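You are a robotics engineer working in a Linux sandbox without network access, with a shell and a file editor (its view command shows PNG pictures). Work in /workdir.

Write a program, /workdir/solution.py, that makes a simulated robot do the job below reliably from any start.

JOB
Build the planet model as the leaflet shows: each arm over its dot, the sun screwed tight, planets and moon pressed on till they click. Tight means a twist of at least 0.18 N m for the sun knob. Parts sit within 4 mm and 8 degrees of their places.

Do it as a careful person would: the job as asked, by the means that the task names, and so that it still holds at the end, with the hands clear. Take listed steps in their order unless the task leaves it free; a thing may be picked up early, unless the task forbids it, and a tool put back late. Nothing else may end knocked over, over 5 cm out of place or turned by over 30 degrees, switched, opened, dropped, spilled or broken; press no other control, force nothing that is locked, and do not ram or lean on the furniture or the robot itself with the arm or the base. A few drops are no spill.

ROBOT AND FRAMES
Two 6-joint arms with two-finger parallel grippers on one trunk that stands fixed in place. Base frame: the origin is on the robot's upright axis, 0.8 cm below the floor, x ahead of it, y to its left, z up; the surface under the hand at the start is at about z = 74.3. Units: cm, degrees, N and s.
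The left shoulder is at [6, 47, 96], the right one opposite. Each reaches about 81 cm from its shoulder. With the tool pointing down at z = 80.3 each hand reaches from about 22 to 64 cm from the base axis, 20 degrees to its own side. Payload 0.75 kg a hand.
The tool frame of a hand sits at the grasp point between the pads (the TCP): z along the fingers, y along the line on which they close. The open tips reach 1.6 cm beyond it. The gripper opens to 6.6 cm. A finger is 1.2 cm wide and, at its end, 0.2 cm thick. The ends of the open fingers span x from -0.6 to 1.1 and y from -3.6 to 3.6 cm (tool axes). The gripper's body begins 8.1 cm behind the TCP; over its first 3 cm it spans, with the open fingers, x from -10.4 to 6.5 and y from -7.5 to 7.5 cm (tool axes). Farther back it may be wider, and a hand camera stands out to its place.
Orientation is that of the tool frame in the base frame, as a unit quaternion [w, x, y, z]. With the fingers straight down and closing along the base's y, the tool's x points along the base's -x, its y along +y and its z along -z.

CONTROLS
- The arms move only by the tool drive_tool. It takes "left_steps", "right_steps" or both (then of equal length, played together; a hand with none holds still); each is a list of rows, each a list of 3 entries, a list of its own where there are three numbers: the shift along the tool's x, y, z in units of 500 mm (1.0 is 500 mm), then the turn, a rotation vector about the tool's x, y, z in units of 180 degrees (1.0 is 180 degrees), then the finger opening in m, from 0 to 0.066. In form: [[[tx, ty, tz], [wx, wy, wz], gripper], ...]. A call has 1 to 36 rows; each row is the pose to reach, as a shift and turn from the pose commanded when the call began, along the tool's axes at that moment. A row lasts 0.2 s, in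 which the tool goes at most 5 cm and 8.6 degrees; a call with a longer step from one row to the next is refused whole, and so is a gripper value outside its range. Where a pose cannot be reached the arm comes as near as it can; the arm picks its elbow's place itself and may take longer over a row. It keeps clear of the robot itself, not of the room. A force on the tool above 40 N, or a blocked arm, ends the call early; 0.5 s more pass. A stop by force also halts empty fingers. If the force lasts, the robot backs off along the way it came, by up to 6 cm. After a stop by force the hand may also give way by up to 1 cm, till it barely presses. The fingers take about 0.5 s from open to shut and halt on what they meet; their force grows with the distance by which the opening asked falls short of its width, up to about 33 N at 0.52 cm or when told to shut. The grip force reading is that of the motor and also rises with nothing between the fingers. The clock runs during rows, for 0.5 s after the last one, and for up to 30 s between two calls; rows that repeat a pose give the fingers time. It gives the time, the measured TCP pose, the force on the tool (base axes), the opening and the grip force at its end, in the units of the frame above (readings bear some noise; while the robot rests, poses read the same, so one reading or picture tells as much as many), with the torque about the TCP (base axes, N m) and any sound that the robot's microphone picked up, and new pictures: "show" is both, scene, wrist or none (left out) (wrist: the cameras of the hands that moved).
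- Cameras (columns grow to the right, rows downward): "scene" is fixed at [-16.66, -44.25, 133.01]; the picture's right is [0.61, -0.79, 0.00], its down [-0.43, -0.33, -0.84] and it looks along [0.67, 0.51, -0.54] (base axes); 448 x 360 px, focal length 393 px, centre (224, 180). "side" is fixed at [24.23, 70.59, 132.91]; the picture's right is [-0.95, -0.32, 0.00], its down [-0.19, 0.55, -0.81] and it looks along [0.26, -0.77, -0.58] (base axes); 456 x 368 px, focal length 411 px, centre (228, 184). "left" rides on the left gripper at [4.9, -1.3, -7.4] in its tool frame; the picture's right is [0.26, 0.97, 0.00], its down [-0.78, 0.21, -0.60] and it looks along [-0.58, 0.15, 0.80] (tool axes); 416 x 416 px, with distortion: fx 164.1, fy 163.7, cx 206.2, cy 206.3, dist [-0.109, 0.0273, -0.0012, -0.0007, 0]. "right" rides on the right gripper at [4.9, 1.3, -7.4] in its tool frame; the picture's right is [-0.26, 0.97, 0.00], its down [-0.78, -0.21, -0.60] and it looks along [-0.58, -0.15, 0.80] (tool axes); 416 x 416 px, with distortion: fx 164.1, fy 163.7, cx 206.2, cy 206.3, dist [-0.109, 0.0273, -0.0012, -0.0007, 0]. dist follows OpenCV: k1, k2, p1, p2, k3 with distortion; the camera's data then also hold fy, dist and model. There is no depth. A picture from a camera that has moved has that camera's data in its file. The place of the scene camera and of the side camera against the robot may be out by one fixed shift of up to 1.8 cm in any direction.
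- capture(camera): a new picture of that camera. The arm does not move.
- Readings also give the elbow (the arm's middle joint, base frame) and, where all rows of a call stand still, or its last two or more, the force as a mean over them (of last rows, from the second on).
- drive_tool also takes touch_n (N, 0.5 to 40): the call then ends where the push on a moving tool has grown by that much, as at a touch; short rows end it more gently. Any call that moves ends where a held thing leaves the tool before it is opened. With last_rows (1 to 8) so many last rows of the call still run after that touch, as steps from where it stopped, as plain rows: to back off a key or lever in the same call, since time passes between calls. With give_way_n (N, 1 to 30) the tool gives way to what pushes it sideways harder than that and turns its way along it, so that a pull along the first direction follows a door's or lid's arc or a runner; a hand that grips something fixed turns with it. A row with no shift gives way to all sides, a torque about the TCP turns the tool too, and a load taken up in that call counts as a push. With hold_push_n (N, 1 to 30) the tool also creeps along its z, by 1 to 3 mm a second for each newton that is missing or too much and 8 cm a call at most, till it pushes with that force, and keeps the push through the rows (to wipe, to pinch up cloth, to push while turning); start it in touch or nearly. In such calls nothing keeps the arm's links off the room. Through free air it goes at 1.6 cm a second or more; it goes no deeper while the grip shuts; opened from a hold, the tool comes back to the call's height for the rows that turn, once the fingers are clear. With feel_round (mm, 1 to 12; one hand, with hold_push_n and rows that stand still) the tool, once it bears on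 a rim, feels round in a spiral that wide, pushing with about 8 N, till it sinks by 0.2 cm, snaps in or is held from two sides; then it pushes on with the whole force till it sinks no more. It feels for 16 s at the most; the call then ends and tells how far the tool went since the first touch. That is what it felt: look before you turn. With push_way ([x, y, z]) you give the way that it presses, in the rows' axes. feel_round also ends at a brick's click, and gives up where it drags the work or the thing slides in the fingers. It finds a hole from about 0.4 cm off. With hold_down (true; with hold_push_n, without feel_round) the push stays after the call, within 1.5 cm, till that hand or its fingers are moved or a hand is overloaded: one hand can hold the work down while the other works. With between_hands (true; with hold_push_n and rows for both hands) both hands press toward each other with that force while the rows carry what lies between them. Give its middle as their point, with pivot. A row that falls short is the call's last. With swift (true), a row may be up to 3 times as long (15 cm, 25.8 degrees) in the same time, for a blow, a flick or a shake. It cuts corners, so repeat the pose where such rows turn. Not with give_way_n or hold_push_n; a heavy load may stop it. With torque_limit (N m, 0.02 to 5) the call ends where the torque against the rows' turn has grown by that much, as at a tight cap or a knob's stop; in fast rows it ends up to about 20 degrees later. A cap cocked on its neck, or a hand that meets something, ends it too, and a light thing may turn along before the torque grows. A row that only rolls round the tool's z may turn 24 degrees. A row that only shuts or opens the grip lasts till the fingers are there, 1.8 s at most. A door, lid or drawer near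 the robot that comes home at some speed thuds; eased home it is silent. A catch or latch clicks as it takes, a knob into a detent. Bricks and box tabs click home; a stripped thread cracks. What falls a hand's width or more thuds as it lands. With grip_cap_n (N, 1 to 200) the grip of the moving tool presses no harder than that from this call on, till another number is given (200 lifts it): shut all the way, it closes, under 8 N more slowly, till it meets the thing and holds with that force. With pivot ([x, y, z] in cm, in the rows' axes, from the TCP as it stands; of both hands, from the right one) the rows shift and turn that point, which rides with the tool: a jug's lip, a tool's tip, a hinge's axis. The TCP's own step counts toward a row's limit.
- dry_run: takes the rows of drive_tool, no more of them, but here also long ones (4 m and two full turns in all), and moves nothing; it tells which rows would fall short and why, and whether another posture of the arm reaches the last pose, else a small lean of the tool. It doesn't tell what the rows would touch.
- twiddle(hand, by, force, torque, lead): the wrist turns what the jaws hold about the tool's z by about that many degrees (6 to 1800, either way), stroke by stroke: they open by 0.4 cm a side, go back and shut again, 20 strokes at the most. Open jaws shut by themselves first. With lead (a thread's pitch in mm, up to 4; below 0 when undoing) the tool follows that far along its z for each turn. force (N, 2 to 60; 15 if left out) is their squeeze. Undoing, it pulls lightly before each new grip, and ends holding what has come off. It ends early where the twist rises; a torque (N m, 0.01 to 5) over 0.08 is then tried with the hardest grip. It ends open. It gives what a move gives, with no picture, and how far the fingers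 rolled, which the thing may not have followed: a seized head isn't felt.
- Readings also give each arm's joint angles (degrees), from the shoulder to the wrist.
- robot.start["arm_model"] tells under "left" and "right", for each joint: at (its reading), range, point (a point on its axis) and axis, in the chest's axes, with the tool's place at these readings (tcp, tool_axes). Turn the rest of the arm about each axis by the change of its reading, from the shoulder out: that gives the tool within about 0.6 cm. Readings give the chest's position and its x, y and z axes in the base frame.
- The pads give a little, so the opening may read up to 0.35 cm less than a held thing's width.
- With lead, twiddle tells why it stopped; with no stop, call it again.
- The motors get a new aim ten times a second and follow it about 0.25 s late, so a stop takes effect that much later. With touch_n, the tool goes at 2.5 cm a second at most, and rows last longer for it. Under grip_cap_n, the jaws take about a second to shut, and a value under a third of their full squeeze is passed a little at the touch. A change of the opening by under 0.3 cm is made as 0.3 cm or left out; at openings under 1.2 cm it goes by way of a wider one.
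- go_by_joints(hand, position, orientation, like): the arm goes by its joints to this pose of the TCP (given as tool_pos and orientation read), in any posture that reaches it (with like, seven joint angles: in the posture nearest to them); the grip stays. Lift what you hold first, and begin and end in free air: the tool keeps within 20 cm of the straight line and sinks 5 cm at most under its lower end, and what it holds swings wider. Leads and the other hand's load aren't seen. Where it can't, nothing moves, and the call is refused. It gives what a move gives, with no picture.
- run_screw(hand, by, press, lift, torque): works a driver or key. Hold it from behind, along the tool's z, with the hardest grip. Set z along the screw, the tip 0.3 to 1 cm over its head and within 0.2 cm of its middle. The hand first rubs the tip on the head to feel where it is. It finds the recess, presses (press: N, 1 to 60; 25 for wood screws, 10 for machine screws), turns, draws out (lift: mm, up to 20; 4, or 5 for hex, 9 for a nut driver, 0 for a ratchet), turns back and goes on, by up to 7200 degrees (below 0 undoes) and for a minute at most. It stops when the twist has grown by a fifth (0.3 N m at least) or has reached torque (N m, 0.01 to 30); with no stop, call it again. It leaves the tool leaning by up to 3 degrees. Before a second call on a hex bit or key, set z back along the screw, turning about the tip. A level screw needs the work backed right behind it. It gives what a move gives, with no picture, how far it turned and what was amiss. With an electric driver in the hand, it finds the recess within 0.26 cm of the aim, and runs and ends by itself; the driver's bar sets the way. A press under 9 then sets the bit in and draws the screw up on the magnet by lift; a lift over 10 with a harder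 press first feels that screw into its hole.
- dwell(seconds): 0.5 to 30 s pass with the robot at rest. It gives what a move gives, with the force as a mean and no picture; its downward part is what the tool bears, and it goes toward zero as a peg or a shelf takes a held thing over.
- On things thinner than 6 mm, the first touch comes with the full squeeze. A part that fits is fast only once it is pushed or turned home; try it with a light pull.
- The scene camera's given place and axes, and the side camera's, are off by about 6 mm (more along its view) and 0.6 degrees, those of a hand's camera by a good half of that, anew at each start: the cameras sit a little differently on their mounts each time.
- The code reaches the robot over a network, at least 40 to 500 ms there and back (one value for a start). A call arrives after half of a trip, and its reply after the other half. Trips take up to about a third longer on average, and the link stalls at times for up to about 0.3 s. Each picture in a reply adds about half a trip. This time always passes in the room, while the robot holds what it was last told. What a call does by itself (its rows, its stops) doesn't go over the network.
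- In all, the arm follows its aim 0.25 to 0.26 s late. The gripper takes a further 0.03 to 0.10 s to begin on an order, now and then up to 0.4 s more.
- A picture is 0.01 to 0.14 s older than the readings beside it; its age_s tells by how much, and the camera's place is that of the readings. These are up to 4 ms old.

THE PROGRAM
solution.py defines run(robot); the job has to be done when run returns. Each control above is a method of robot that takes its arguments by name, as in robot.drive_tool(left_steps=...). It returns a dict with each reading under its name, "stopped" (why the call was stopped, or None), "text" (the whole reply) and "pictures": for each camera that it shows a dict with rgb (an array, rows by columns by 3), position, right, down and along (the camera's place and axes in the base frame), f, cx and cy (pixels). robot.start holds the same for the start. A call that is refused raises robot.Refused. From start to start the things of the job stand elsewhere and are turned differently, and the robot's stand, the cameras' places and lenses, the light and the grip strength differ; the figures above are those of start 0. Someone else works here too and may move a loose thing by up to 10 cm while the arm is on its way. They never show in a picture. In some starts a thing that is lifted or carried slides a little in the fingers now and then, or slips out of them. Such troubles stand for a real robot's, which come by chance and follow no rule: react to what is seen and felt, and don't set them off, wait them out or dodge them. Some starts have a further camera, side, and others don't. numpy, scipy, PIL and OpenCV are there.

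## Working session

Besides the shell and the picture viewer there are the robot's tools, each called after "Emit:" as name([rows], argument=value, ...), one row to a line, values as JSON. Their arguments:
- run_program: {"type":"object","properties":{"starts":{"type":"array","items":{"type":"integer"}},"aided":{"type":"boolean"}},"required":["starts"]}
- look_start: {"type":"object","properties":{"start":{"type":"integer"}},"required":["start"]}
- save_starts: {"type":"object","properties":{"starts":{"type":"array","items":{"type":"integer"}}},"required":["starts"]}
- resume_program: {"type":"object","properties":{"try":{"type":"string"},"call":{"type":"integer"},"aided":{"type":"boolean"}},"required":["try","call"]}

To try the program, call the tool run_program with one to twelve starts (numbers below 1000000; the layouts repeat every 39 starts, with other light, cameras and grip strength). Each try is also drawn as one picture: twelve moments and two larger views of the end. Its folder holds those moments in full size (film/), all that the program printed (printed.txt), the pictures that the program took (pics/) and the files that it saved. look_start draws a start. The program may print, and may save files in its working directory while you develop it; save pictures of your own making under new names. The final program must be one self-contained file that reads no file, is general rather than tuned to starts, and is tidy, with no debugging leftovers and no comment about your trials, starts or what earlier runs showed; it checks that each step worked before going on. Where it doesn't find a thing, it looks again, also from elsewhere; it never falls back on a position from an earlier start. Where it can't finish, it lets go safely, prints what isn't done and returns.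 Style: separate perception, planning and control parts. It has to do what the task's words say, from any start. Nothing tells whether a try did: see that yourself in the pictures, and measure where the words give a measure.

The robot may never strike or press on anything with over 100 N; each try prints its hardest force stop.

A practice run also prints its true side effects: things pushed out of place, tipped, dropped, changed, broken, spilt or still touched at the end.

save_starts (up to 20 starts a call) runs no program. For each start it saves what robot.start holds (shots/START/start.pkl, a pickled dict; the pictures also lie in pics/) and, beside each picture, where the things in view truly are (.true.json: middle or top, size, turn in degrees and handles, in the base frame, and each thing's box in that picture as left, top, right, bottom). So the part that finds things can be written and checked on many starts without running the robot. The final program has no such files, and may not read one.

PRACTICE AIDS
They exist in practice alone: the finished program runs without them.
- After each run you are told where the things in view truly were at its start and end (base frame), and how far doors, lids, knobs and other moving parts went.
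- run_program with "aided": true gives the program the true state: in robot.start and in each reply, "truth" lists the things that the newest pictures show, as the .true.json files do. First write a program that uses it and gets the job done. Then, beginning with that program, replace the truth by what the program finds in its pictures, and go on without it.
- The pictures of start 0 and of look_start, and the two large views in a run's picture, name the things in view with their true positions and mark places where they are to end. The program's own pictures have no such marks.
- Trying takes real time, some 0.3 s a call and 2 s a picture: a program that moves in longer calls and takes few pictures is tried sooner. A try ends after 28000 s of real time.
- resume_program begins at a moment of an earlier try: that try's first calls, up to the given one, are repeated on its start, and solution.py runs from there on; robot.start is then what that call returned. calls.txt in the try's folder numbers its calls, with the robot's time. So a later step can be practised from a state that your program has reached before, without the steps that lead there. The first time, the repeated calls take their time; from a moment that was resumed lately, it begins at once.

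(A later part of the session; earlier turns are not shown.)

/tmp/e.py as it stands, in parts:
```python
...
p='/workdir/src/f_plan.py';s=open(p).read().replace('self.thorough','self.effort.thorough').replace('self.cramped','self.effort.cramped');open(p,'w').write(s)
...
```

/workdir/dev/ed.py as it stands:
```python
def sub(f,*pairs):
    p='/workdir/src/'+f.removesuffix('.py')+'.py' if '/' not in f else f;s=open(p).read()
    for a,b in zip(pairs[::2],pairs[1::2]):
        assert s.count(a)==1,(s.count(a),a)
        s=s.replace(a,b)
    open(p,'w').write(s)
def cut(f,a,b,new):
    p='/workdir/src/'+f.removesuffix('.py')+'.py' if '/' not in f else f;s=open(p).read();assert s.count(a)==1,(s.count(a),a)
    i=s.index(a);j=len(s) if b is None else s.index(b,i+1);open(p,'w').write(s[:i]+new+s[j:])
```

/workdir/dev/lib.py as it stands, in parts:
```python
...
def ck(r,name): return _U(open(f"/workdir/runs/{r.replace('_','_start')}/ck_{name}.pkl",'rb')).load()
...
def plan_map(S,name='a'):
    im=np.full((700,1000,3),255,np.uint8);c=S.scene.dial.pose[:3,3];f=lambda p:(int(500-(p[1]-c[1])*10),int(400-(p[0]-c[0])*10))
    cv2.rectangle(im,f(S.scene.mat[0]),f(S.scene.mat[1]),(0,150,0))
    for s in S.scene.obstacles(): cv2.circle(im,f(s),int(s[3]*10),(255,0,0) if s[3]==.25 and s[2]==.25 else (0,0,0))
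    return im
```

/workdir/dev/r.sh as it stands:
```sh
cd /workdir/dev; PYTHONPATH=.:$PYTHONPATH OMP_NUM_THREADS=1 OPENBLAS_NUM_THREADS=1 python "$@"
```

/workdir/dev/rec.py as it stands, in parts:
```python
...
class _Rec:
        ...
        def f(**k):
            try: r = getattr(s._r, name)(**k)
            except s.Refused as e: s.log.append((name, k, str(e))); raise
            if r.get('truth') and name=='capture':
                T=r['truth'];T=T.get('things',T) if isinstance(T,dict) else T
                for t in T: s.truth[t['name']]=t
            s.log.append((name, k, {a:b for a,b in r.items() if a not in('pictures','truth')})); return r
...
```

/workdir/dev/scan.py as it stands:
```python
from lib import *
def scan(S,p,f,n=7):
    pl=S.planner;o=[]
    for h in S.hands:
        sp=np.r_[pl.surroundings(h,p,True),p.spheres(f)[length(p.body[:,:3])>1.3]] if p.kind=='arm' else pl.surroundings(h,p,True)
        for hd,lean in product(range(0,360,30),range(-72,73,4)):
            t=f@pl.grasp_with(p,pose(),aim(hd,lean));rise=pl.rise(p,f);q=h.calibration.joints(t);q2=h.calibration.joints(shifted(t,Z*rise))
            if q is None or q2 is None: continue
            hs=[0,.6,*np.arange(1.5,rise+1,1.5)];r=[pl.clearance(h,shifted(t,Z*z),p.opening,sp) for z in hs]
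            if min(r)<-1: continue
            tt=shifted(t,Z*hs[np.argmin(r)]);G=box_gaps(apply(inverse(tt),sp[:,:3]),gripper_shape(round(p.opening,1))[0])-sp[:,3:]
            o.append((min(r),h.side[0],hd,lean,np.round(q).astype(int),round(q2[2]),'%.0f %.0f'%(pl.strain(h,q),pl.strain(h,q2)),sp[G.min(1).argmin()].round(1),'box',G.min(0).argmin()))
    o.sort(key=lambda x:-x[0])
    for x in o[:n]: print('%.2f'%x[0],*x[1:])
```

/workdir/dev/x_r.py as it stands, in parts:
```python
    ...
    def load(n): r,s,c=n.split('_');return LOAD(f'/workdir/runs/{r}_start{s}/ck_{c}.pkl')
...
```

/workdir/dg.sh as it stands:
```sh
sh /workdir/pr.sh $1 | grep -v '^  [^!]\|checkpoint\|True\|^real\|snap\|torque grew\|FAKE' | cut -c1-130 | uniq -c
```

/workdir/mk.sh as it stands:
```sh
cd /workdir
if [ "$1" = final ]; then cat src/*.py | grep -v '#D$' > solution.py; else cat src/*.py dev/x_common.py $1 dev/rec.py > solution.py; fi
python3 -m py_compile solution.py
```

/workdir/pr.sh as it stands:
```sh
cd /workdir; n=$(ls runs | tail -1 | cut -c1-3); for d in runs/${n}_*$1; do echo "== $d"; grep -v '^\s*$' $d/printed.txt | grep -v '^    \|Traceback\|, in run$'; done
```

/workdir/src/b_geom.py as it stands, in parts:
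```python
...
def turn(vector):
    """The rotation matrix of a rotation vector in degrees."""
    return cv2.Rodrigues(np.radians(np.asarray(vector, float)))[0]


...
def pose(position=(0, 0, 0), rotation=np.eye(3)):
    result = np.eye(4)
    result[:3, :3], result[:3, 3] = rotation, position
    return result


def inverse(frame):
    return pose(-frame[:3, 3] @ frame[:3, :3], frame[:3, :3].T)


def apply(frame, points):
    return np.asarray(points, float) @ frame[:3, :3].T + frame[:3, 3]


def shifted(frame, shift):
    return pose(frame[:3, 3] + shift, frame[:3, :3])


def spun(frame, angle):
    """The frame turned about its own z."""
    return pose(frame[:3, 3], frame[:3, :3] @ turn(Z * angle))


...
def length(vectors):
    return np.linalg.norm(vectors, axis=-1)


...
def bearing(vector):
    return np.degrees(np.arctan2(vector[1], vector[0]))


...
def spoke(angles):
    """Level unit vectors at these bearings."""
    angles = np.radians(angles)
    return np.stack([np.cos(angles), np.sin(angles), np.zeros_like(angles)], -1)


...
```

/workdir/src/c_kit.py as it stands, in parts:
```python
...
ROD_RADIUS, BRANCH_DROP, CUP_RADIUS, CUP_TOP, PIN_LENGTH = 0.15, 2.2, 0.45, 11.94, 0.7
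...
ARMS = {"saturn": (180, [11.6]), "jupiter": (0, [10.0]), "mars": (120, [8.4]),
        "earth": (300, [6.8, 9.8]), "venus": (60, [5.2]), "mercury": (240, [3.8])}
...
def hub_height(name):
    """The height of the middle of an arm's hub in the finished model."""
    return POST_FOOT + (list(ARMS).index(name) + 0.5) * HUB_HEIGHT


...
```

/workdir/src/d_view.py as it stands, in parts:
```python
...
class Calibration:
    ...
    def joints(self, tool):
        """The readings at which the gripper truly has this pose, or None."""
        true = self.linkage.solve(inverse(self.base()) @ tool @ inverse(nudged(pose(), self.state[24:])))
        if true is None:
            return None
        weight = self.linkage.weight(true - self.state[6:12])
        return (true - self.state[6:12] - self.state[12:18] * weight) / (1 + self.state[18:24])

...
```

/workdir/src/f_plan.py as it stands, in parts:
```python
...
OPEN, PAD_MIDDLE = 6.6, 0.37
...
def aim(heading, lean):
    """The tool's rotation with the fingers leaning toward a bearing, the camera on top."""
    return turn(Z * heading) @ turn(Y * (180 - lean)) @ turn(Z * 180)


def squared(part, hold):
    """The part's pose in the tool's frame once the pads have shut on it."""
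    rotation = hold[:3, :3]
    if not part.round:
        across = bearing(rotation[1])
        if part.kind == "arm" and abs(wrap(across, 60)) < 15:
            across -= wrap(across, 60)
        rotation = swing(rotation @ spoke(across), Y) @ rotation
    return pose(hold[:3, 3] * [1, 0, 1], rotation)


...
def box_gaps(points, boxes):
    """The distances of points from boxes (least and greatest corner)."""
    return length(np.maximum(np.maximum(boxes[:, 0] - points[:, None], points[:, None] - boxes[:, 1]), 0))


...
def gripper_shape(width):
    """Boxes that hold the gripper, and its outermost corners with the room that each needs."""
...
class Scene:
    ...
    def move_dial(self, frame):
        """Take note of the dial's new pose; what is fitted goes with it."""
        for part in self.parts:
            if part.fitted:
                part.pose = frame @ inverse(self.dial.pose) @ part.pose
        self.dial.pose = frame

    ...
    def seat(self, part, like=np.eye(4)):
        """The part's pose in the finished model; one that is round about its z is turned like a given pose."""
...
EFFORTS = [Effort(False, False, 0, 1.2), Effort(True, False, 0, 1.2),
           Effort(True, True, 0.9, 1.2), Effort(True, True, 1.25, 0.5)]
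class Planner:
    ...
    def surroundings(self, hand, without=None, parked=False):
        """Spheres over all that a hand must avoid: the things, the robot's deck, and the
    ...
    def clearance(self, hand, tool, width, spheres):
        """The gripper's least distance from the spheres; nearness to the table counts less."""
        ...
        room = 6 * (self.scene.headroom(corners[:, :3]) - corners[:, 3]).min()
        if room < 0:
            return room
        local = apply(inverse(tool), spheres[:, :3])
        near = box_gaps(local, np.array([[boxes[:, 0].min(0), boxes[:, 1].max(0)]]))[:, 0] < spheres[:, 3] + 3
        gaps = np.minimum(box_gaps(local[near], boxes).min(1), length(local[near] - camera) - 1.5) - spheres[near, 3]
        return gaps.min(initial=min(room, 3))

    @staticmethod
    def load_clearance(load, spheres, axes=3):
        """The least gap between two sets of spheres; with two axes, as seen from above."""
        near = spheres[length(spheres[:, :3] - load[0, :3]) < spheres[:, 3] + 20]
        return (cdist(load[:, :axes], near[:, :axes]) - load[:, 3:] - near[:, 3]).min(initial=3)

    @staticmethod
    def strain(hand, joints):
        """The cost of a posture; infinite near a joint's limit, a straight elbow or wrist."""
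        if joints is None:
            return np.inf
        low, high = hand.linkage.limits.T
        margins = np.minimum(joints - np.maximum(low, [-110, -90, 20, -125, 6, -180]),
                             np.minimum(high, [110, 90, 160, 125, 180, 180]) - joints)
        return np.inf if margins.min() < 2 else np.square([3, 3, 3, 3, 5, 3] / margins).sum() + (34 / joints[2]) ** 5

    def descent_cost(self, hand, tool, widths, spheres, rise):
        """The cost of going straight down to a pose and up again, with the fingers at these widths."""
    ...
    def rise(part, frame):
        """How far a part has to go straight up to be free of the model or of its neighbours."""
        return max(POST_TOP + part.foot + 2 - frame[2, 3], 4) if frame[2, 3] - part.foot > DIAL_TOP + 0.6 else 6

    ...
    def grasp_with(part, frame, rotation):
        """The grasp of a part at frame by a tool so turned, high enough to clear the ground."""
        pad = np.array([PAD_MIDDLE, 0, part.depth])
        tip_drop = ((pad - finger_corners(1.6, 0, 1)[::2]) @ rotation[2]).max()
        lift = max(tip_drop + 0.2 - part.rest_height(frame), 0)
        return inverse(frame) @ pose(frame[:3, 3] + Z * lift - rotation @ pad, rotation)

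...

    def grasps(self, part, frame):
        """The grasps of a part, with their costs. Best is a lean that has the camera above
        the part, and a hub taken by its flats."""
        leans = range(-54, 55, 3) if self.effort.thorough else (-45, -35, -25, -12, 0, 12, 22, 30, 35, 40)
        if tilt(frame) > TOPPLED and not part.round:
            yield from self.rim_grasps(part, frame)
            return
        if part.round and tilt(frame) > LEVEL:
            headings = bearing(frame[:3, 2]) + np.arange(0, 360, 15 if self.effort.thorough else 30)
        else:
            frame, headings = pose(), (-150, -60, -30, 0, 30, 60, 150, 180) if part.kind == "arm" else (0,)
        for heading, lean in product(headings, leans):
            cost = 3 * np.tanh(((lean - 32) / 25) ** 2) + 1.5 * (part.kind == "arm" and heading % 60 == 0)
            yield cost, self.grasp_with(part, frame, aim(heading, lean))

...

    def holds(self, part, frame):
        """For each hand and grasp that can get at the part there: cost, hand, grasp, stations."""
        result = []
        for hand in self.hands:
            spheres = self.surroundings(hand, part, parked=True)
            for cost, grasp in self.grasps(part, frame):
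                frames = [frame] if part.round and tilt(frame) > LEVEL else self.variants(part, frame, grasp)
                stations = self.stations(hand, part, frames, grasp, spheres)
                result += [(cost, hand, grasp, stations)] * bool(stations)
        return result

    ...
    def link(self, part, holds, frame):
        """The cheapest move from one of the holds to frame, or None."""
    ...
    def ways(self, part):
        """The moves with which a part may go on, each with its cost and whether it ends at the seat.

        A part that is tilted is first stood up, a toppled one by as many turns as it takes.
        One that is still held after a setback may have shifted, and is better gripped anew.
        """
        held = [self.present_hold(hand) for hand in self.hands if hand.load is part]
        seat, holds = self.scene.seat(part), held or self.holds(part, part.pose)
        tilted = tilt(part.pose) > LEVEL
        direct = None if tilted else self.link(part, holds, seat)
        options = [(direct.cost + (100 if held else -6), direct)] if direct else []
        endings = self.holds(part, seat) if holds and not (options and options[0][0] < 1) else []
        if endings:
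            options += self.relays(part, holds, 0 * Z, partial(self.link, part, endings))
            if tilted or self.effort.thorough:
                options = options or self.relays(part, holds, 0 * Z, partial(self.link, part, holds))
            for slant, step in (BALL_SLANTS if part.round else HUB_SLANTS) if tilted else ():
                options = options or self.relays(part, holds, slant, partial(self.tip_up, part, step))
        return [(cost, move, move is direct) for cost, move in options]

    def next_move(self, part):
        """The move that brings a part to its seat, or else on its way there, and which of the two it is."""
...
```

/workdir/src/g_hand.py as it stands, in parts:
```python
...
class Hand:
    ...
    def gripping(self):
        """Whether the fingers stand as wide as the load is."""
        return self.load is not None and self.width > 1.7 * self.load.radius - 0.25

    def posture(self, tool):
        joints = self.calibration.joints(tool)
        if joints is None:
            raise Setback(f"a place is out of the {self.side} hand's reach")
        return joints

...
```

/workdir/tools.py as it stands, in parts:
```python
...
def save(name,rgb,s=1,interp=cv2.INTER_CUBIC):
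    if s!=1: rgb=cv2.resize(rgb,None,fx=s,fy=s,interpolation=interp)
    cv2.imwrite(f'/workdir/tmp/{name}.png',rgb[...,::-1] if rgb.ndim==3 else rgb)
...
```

View /workdir/runs/051_start54/film.png

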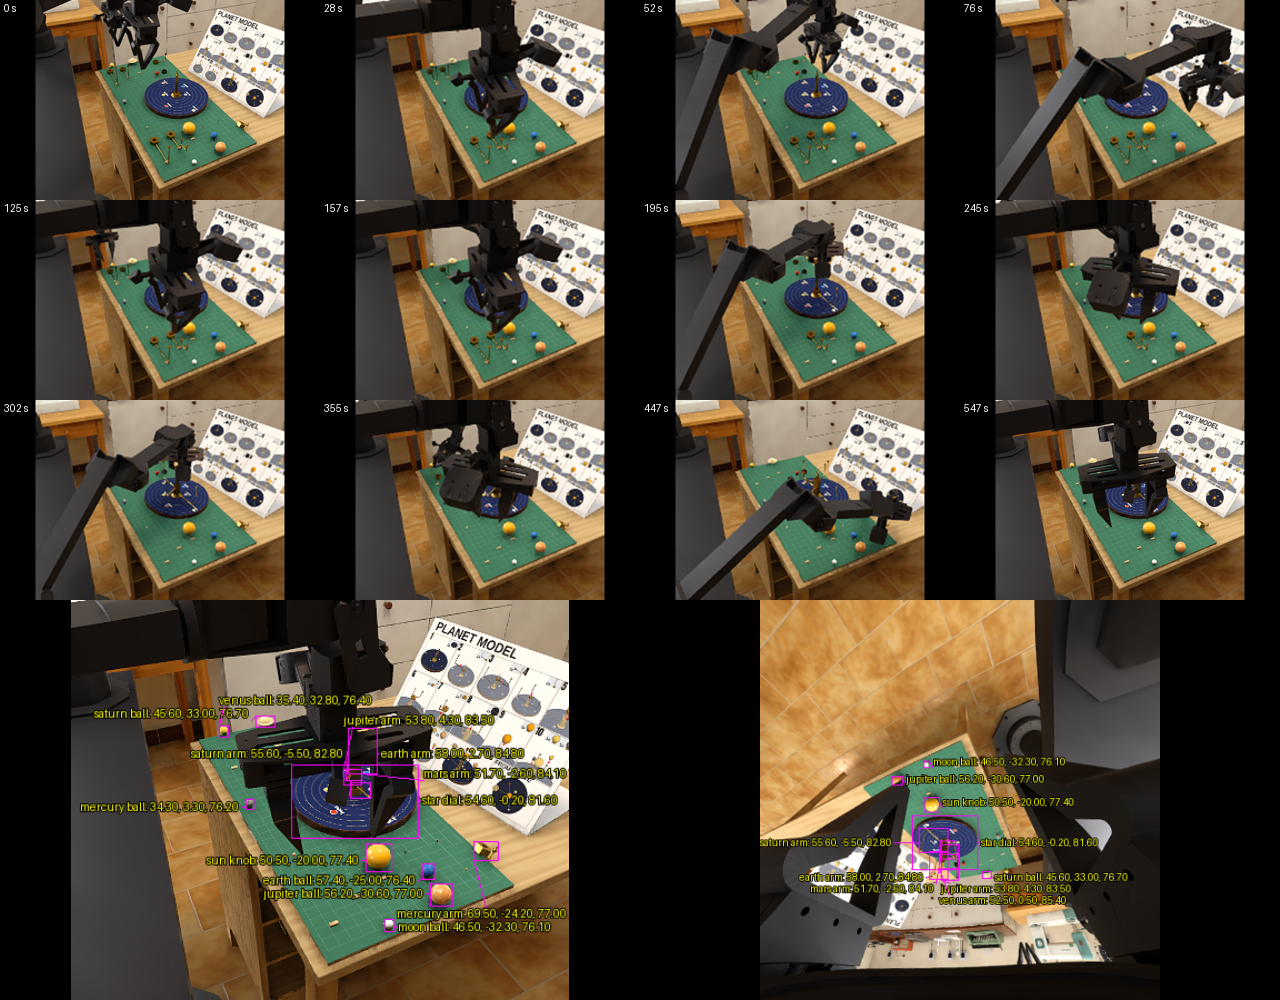

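```bash
cd /workdir && cat > /tmp/a.py <<'E'
from scan import *
S=ck('051_54','mercuryarm1');p=S.scene.parts[5];pl=S.planner
print(p.pose,S.scene.mat,S.scene.leaflet.pose)
p.depth=.9;p.opening=p.span+1.2
scan(S,p,p.pose,14)
for e in EFFORTS:
    pl.effort=e;p.depth,p.opening=max(.9,e.depth),p.span+e.jaw_room
    hs=pl.holds(p,p.pose);print(e,len(hs),[(h.side[0],round(np.degrees(np.arcsin(g[2,0]))),round(bearing(g[:,1])),round(st[0][0],1)) for c,h,g,st in hs],len(pl.holds(p,S.scene.seat(p))))
save('a',plan_map(S))
E
sh dev/r.sh /tmp/a.py
```

```text
[[ -0.48   0.73   0.48  15.63]
 [ -0.84  -0.55  -0.   -25.44]
 [  0.26  -0.4    0.88   0.41]
 [  0.     0.     0.     1.  ]] [[-18.84 -33.66  -0.8 ]
 [ 14.76  33.74   0.  ]] [[ 0.99 -0.17 -0.   22.82]
 [ 0.17  0.99  0.   -4.96]
 [ 0.   -0.    1.   -0.77]
 [ 0.    0.    0.    1.  ]]
-0.41 r 330 -56 [ 16  72  28  21  56 -22] 27 inf 4 [ 14.7 -28.6   3.1   0.5] box 8
-0.50 r 120 56 [  24   70   33  -14   54 -156] 32 inf 2 [ 14.7 -28.6   3.1   0.5] box 19
-0.50 r 120 60 [  25   66   42  -19   45 -151] 42 1 0 [ 14.7 -28.6   3.1   0.5] box 19
-0.50 r 120 64 [  25   63   49  -24   38 -146] 50 0 0 [ 14.7 -28.6   3.1   0.5] box 19
-0.50 r 120 68 [  25   62   55  -32   32 -138] 56 0 0 [ 14.7 -28.6   3.1   0.5] box 19
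-0.50 r 150 52 [ 16  75  23  20  62 159] 21 inf inf [ 14.7 -28.6   3.1   0.5] box 19
-0.50 r 150 56 [ 15  68  37  24  51 154] 37 inf 1 [ 14.7 -28.6   3.1   0.5] box 19
-0.50 r 300 -72 [ 26  62  56 -38  30  47] 56 0 0 [ 14.7 -28.6   3.1   0.5] box 8
-0.50 r 300 -68 [ 25  63  50 -29  36  38] 51 0 0 [ 14.7 -28.6   3.1   0.5] box 8
-0.50 r 300 -64 [ 25  65  44 -22  43  31] 44 1 0 [ 14.7 -28.6   3.1   0.5] box 8
-0.50 r 300 -60 [ 24  69  35 -17  51  26] 34 inf 1 [ 14.7 -28.6   3.1   0.5] box 8
-0.50 r 330 -72 [ 15  61  59  49  27 -51] 60 0 0 [ 14.7 -28.6   3.1   0.5] box 8
-0.50 r 330 -68 [ 15  62  54  38  32 -40] 55 0 0 [ 14.7 -28.6   3.1   0.5] box 8
-0.50 r 330 -64 [ 15  64  48  30  39 -32] 48 0 0 [ 14.7 -28.6   3.1   0.5] box 8
Effort(thorough=False, cramped=False, depth=0, jaw_room=1.2) 0 [] 6
Effort(thorough=True, cramped=False, depth=0, jaw_room=1.2) 0 [] 20
Effort(thorough=True, cramped=True, depth=0.9, jaw_room=1.2) 0 [] 23
Effort(thorough=True, cramped=True, depth=1.25, jaw_room=0.5) 0 [] 32
```

```bash
cd /workdir && cat > /tmp/a.py <<'E'
from ed import *
sub('f_plan','''def squared(part, hold):
    """The part's pose in the tool's frame once the pads have shut on it."""
    rotation = hold[:3, :3]
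''','''def by_cup(hold):
    """Whether a part that has this pose in the tool's frame is an arm held by its cup."""
    return length(hold[:3, 3]) > 3


def squared(part, hold):
    """The part's pose in the tool's frame once the pads have shut on it."""
    rotation = hold[:3, :3]
    if by_cup(hold):
        return hold
''',
'''    def grasps(self, part, frame):
''','''    @staticmethod
    def cup_grasps(part, frame):
        """The grasps of an arm by the cup under its pin; they serve to fetch it out of a corner."""
        cup = pose([ARMS[part.name][1][0], 0, CUP_TOP - 0.3 - hub_height(part.name)])
        for heading, lean in product(range(0, 360, 30), range(-66, 67, 11)):
            if frame[2, :3] @ aim(heading, lean)[:, 2] < -0.5:
                yield lean < 0, cup @ pose(rotation=aim(heading, lean)) @ pose([-PAD_MIDDLE, 0, -part.depth])

    def grasps(self, part, frame):
''',
'''    def holds(self, part, frame):
''','''    def holds(self, part, frame, grasps=None):
''',
'''            for cost, grasp in self.grasps(part, frame):
                frames''','''            for cost, grasp in (grasps or self.grasps)(part, frame):
                frames''',
'''        endings = self.holds(part, seat) if''','''        if not holds and part.kind == "arm" and self.effort.cramped:
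            holds = self.holds(part, part.pose, self.cup_grasps)
        endings = self.holds(part, seat) if''',
'''        direct = None if tilted else self.link(part, holds, seat)
''','''        direct = None if tilted or any(by_cup(hold[2]) for hold in held) else self.link(part, holds, seat)
''')
sub('g_hand','''        return self.load is not None and self.width > 1.7 * self.load.radius - 0.25
''','''        return self.load is not None and self.width > (0.2 if by_cup(self.hold) else 1.7 * self.load.radius - 0.25)
''')
E
sh dev/r.sh /tmp/a.py
cat > /tmp/a.py <<'E'
from scan import *
S=ck('051_54','mercuryarm1');p=S.scene.parts[5];pl=S.planner
t=time.time();m,fin=pl.next_move(p);print(time.time()-t,pl.effort,fin,m.cost,m.hand.side);print(m.grasp,m.source@m.grasp,m.target,m.target@m.grasp,m.hand.posture(m.source@m.grasp),m.hand.posture(m.target@m.grasp))
E
sh dev/r.sh /tmp/a.py; cat rs.sh; cat src/e_find.py | sed -n '/^def track/,/^def find_pin/p' | head -120
```

```text
0.6770503520965576 Effort(thorough=True, cramped=True, depth=0.9, jaw_room=1.2) False 3.811949143832581 right
[[ 0.5  -0.5  -0.71  4.25]
 [-0.29 -0.87  0.41 -0.26]
 [-0.82 -0.   -0.57  2.69]
 [ 0.    0.    0.    1.  ]] [[ -0.84  -0.39   0.36  14.69]
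 [ -0.26   0.89   0.37 -28.86]
 [ -0.47   0.22  -0.85   4.  ]
 [  0.     0.     0.     1.  ]] [[  0.81   0.59   0.   -12.79]
 [ -0.59   0.81   0.    -9.41]
 [  0.     0.     1.     0.65]
 [  0.     0.     0.     1.  ]] [[  0.23  -0.91  -0.33  -9.5 ]
 [ -0.52  -0.41   0.75 -12.12]
 [ -0.82  -0.    -0.57   3.34]
 [  0.     0.     0.     1.  ]] [ 12.83  64.03  40.36  22.45  54.98 -26.43] [  24.75   52.64   77.61   58.18   72.85 -129.2 ]
(cat dev/x_r.py; echo "def run(robot): resume(robot,'$1',${2:-99})") > /tmp/x.py; sh mk.sh /tmp/x.py
def track(part, frame, views, spread):
    """The part's pose near frame, or None if the pictures do not show it there."""
    best, most = None, 0.3 if part.fitted else 0.42
    for shift in np.r_[[[0, 0, 0]], 0.6 * spoke(np.arange(0, 360, 60.0))]:
        fitted = fit_edges(part, shifted(frame, shift), views, spread, (5, 4, 3, 3, 2, 2, 1.5, 1.2, 1.2, 1.2))
        worth = merit(part, fitted, views)
        if worth > most and (part.kind != "arm" or rods_show(part, fitted, views)):
            best, most = fitted, worth + 0.03
        if most > 0.75:
            break
    return best


def track_load(part, frame, view):
    """The pose of a held part that was at frame, but may have shifted a little in the fingers."""
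    spread = spread_of(0.05, 0.15 if part.kind == "knob" else 0.04, 1.0 if part.kind == "arm" else 0.3, 1.5)
    return fit_edges(part, frame, [view], spread, (2.5, 2, 2, 1.5, 1.2, 1.2))


def find_pin(hub, offset, views):
```

```bash
cd /workdir && cat dev/x_r.py; sh rs.sh "051_54_mercuryarm"
```

```text
def resume(robot,names,upto=99):
    def load(n): r,s,c=n.split('_');return LOAD(f'/workdir/runs/{r}_start{s}/ck_{c}.pkl')
    S=min(map(load,names.split()),key=lambda S:sum(length(np.subtract(h.reply[h.side+'_tool_pos'],robot.start[h.side+'_tool_pos'])) for h in S.hands if h.side+'_tool_pos' in robot.start))
    fresh={str(p):p for p in make_parts()}
    for p in S.scene.parts:
        for k,v in fresh[str(p)].__dict__.items():
            if k in('body','edges') or k not in p.__dict__: setattr(p,k,v)
    S.scene.dial.body=make_dial().body
    for h in S.hands: h.read(dict(h.reply,**robot.start))
    S.recover()
    for p in S.scene.parts[:upto]:
        if not p.fast:
            SAVE(S,p.name+p.kind);S.fit(p)
            if not p.fast and p.kind!='ball': break
    print('UNDONE',[str(p) for p in S.scene.parts[:upto] if not p.fast])
    return S
```

Emit:
resume_program(try="051_start54", call=264, aided=true)

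```text
start 54: the program ran to its end; ended at 2170 s after 1005 calls; force stops 0; side effects: none; picture: runs/052_start54/film.png
truly, at the start (base frame, cm): star dial middle [54.5, -0.1, 81.6], turned 101.0 degrees; saturn arm middle [34.1, 22.8, 80.2], turned -84.0 degrees; jupiter arm middle [38.7, -24.6, 79.5], turned -84.0 degrees; mars arm middle [39.9, 24.6, 78.9], turned -84.0 degrees; earth arm middle [44.7, -24.0, 78.2], turned -84.0 degrees; venus arm middle [58.6, 29.7, 77.6], turned 3.0 degrees; mercury arm middle [69.4, -24.2, 77.0], turned -115.0 degrees; spacer collar middle [57.2, 19.8, 75.8], turned -116.0 degrees; saturn ball middle [45.6, 33.0, 76.7], turned 20.0 degrees; jupiter ball middle [56.2, -30.6, 77.0], turned 96.0 degrees; mars ball middle [53.2, 18.8, 76.3], turned 173.0 degrees; earth ball middle [57.4, -25.0, 76.4], turned 64.0 degrees; moon ball middle [46.5, -32.3, 76.1], turned -23.0 degrees; venus ball middle [35.4, 32.8, 76.4], turned 170.0 degrees; mercury ball middle [34.3, 3.3, 76.2], turned -105.0 degrees; sun knob middle [50.6, -20.0, 77.4], turned 137.0 degrees
truly, at the end (base frame, cm): star dial middle [54.1, 0.1, 81.6], turned 102.0 degrees; saturn arm middle [55.2, -5.2, 82.8], turned -78.0 degrees; jupiter arm middle [53.2, 4.6, 83.4], turned 101.0 degrees; mars arm middle [51.2, -2.3, 84.1], turned -140.0 degrees; earth arm middle [57.5, 3.0, 84.7], turned 41.0 degrees; venus arm middle [52.0, 0.8, 85.4], turned 161.0 degrees; mercury arm middle [55.5, -0.4, 86.0], turned -19.0 degrees; spacer collar middle [54.1, 0.0, 86.2], turned -137.0 degrees; saturn ball middle [56.5, -11.3, 88.7], turned -41.0 degrees; jupiter ball middle [52.1, 9.9, 88.9], turned 153.0 degrees; mars ball middle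 [47.7, -5.3, 88.2], turned -172.0 degrees; earth ball middle [59.2, 4.6, 88.4], turned 84.0 degrees; moon ball middle [61.5, 6.5, 88.0], turned 134.0 degrees; mercury ball middle [34.3, 3.3, 76.2], turned -105.0 degrees; sun knob middle [54.1, 0.1, 88.9], turned 129.0 degrees; green project board middle [49.5, 0.7, 75.1], turned -84.0 degrees
```

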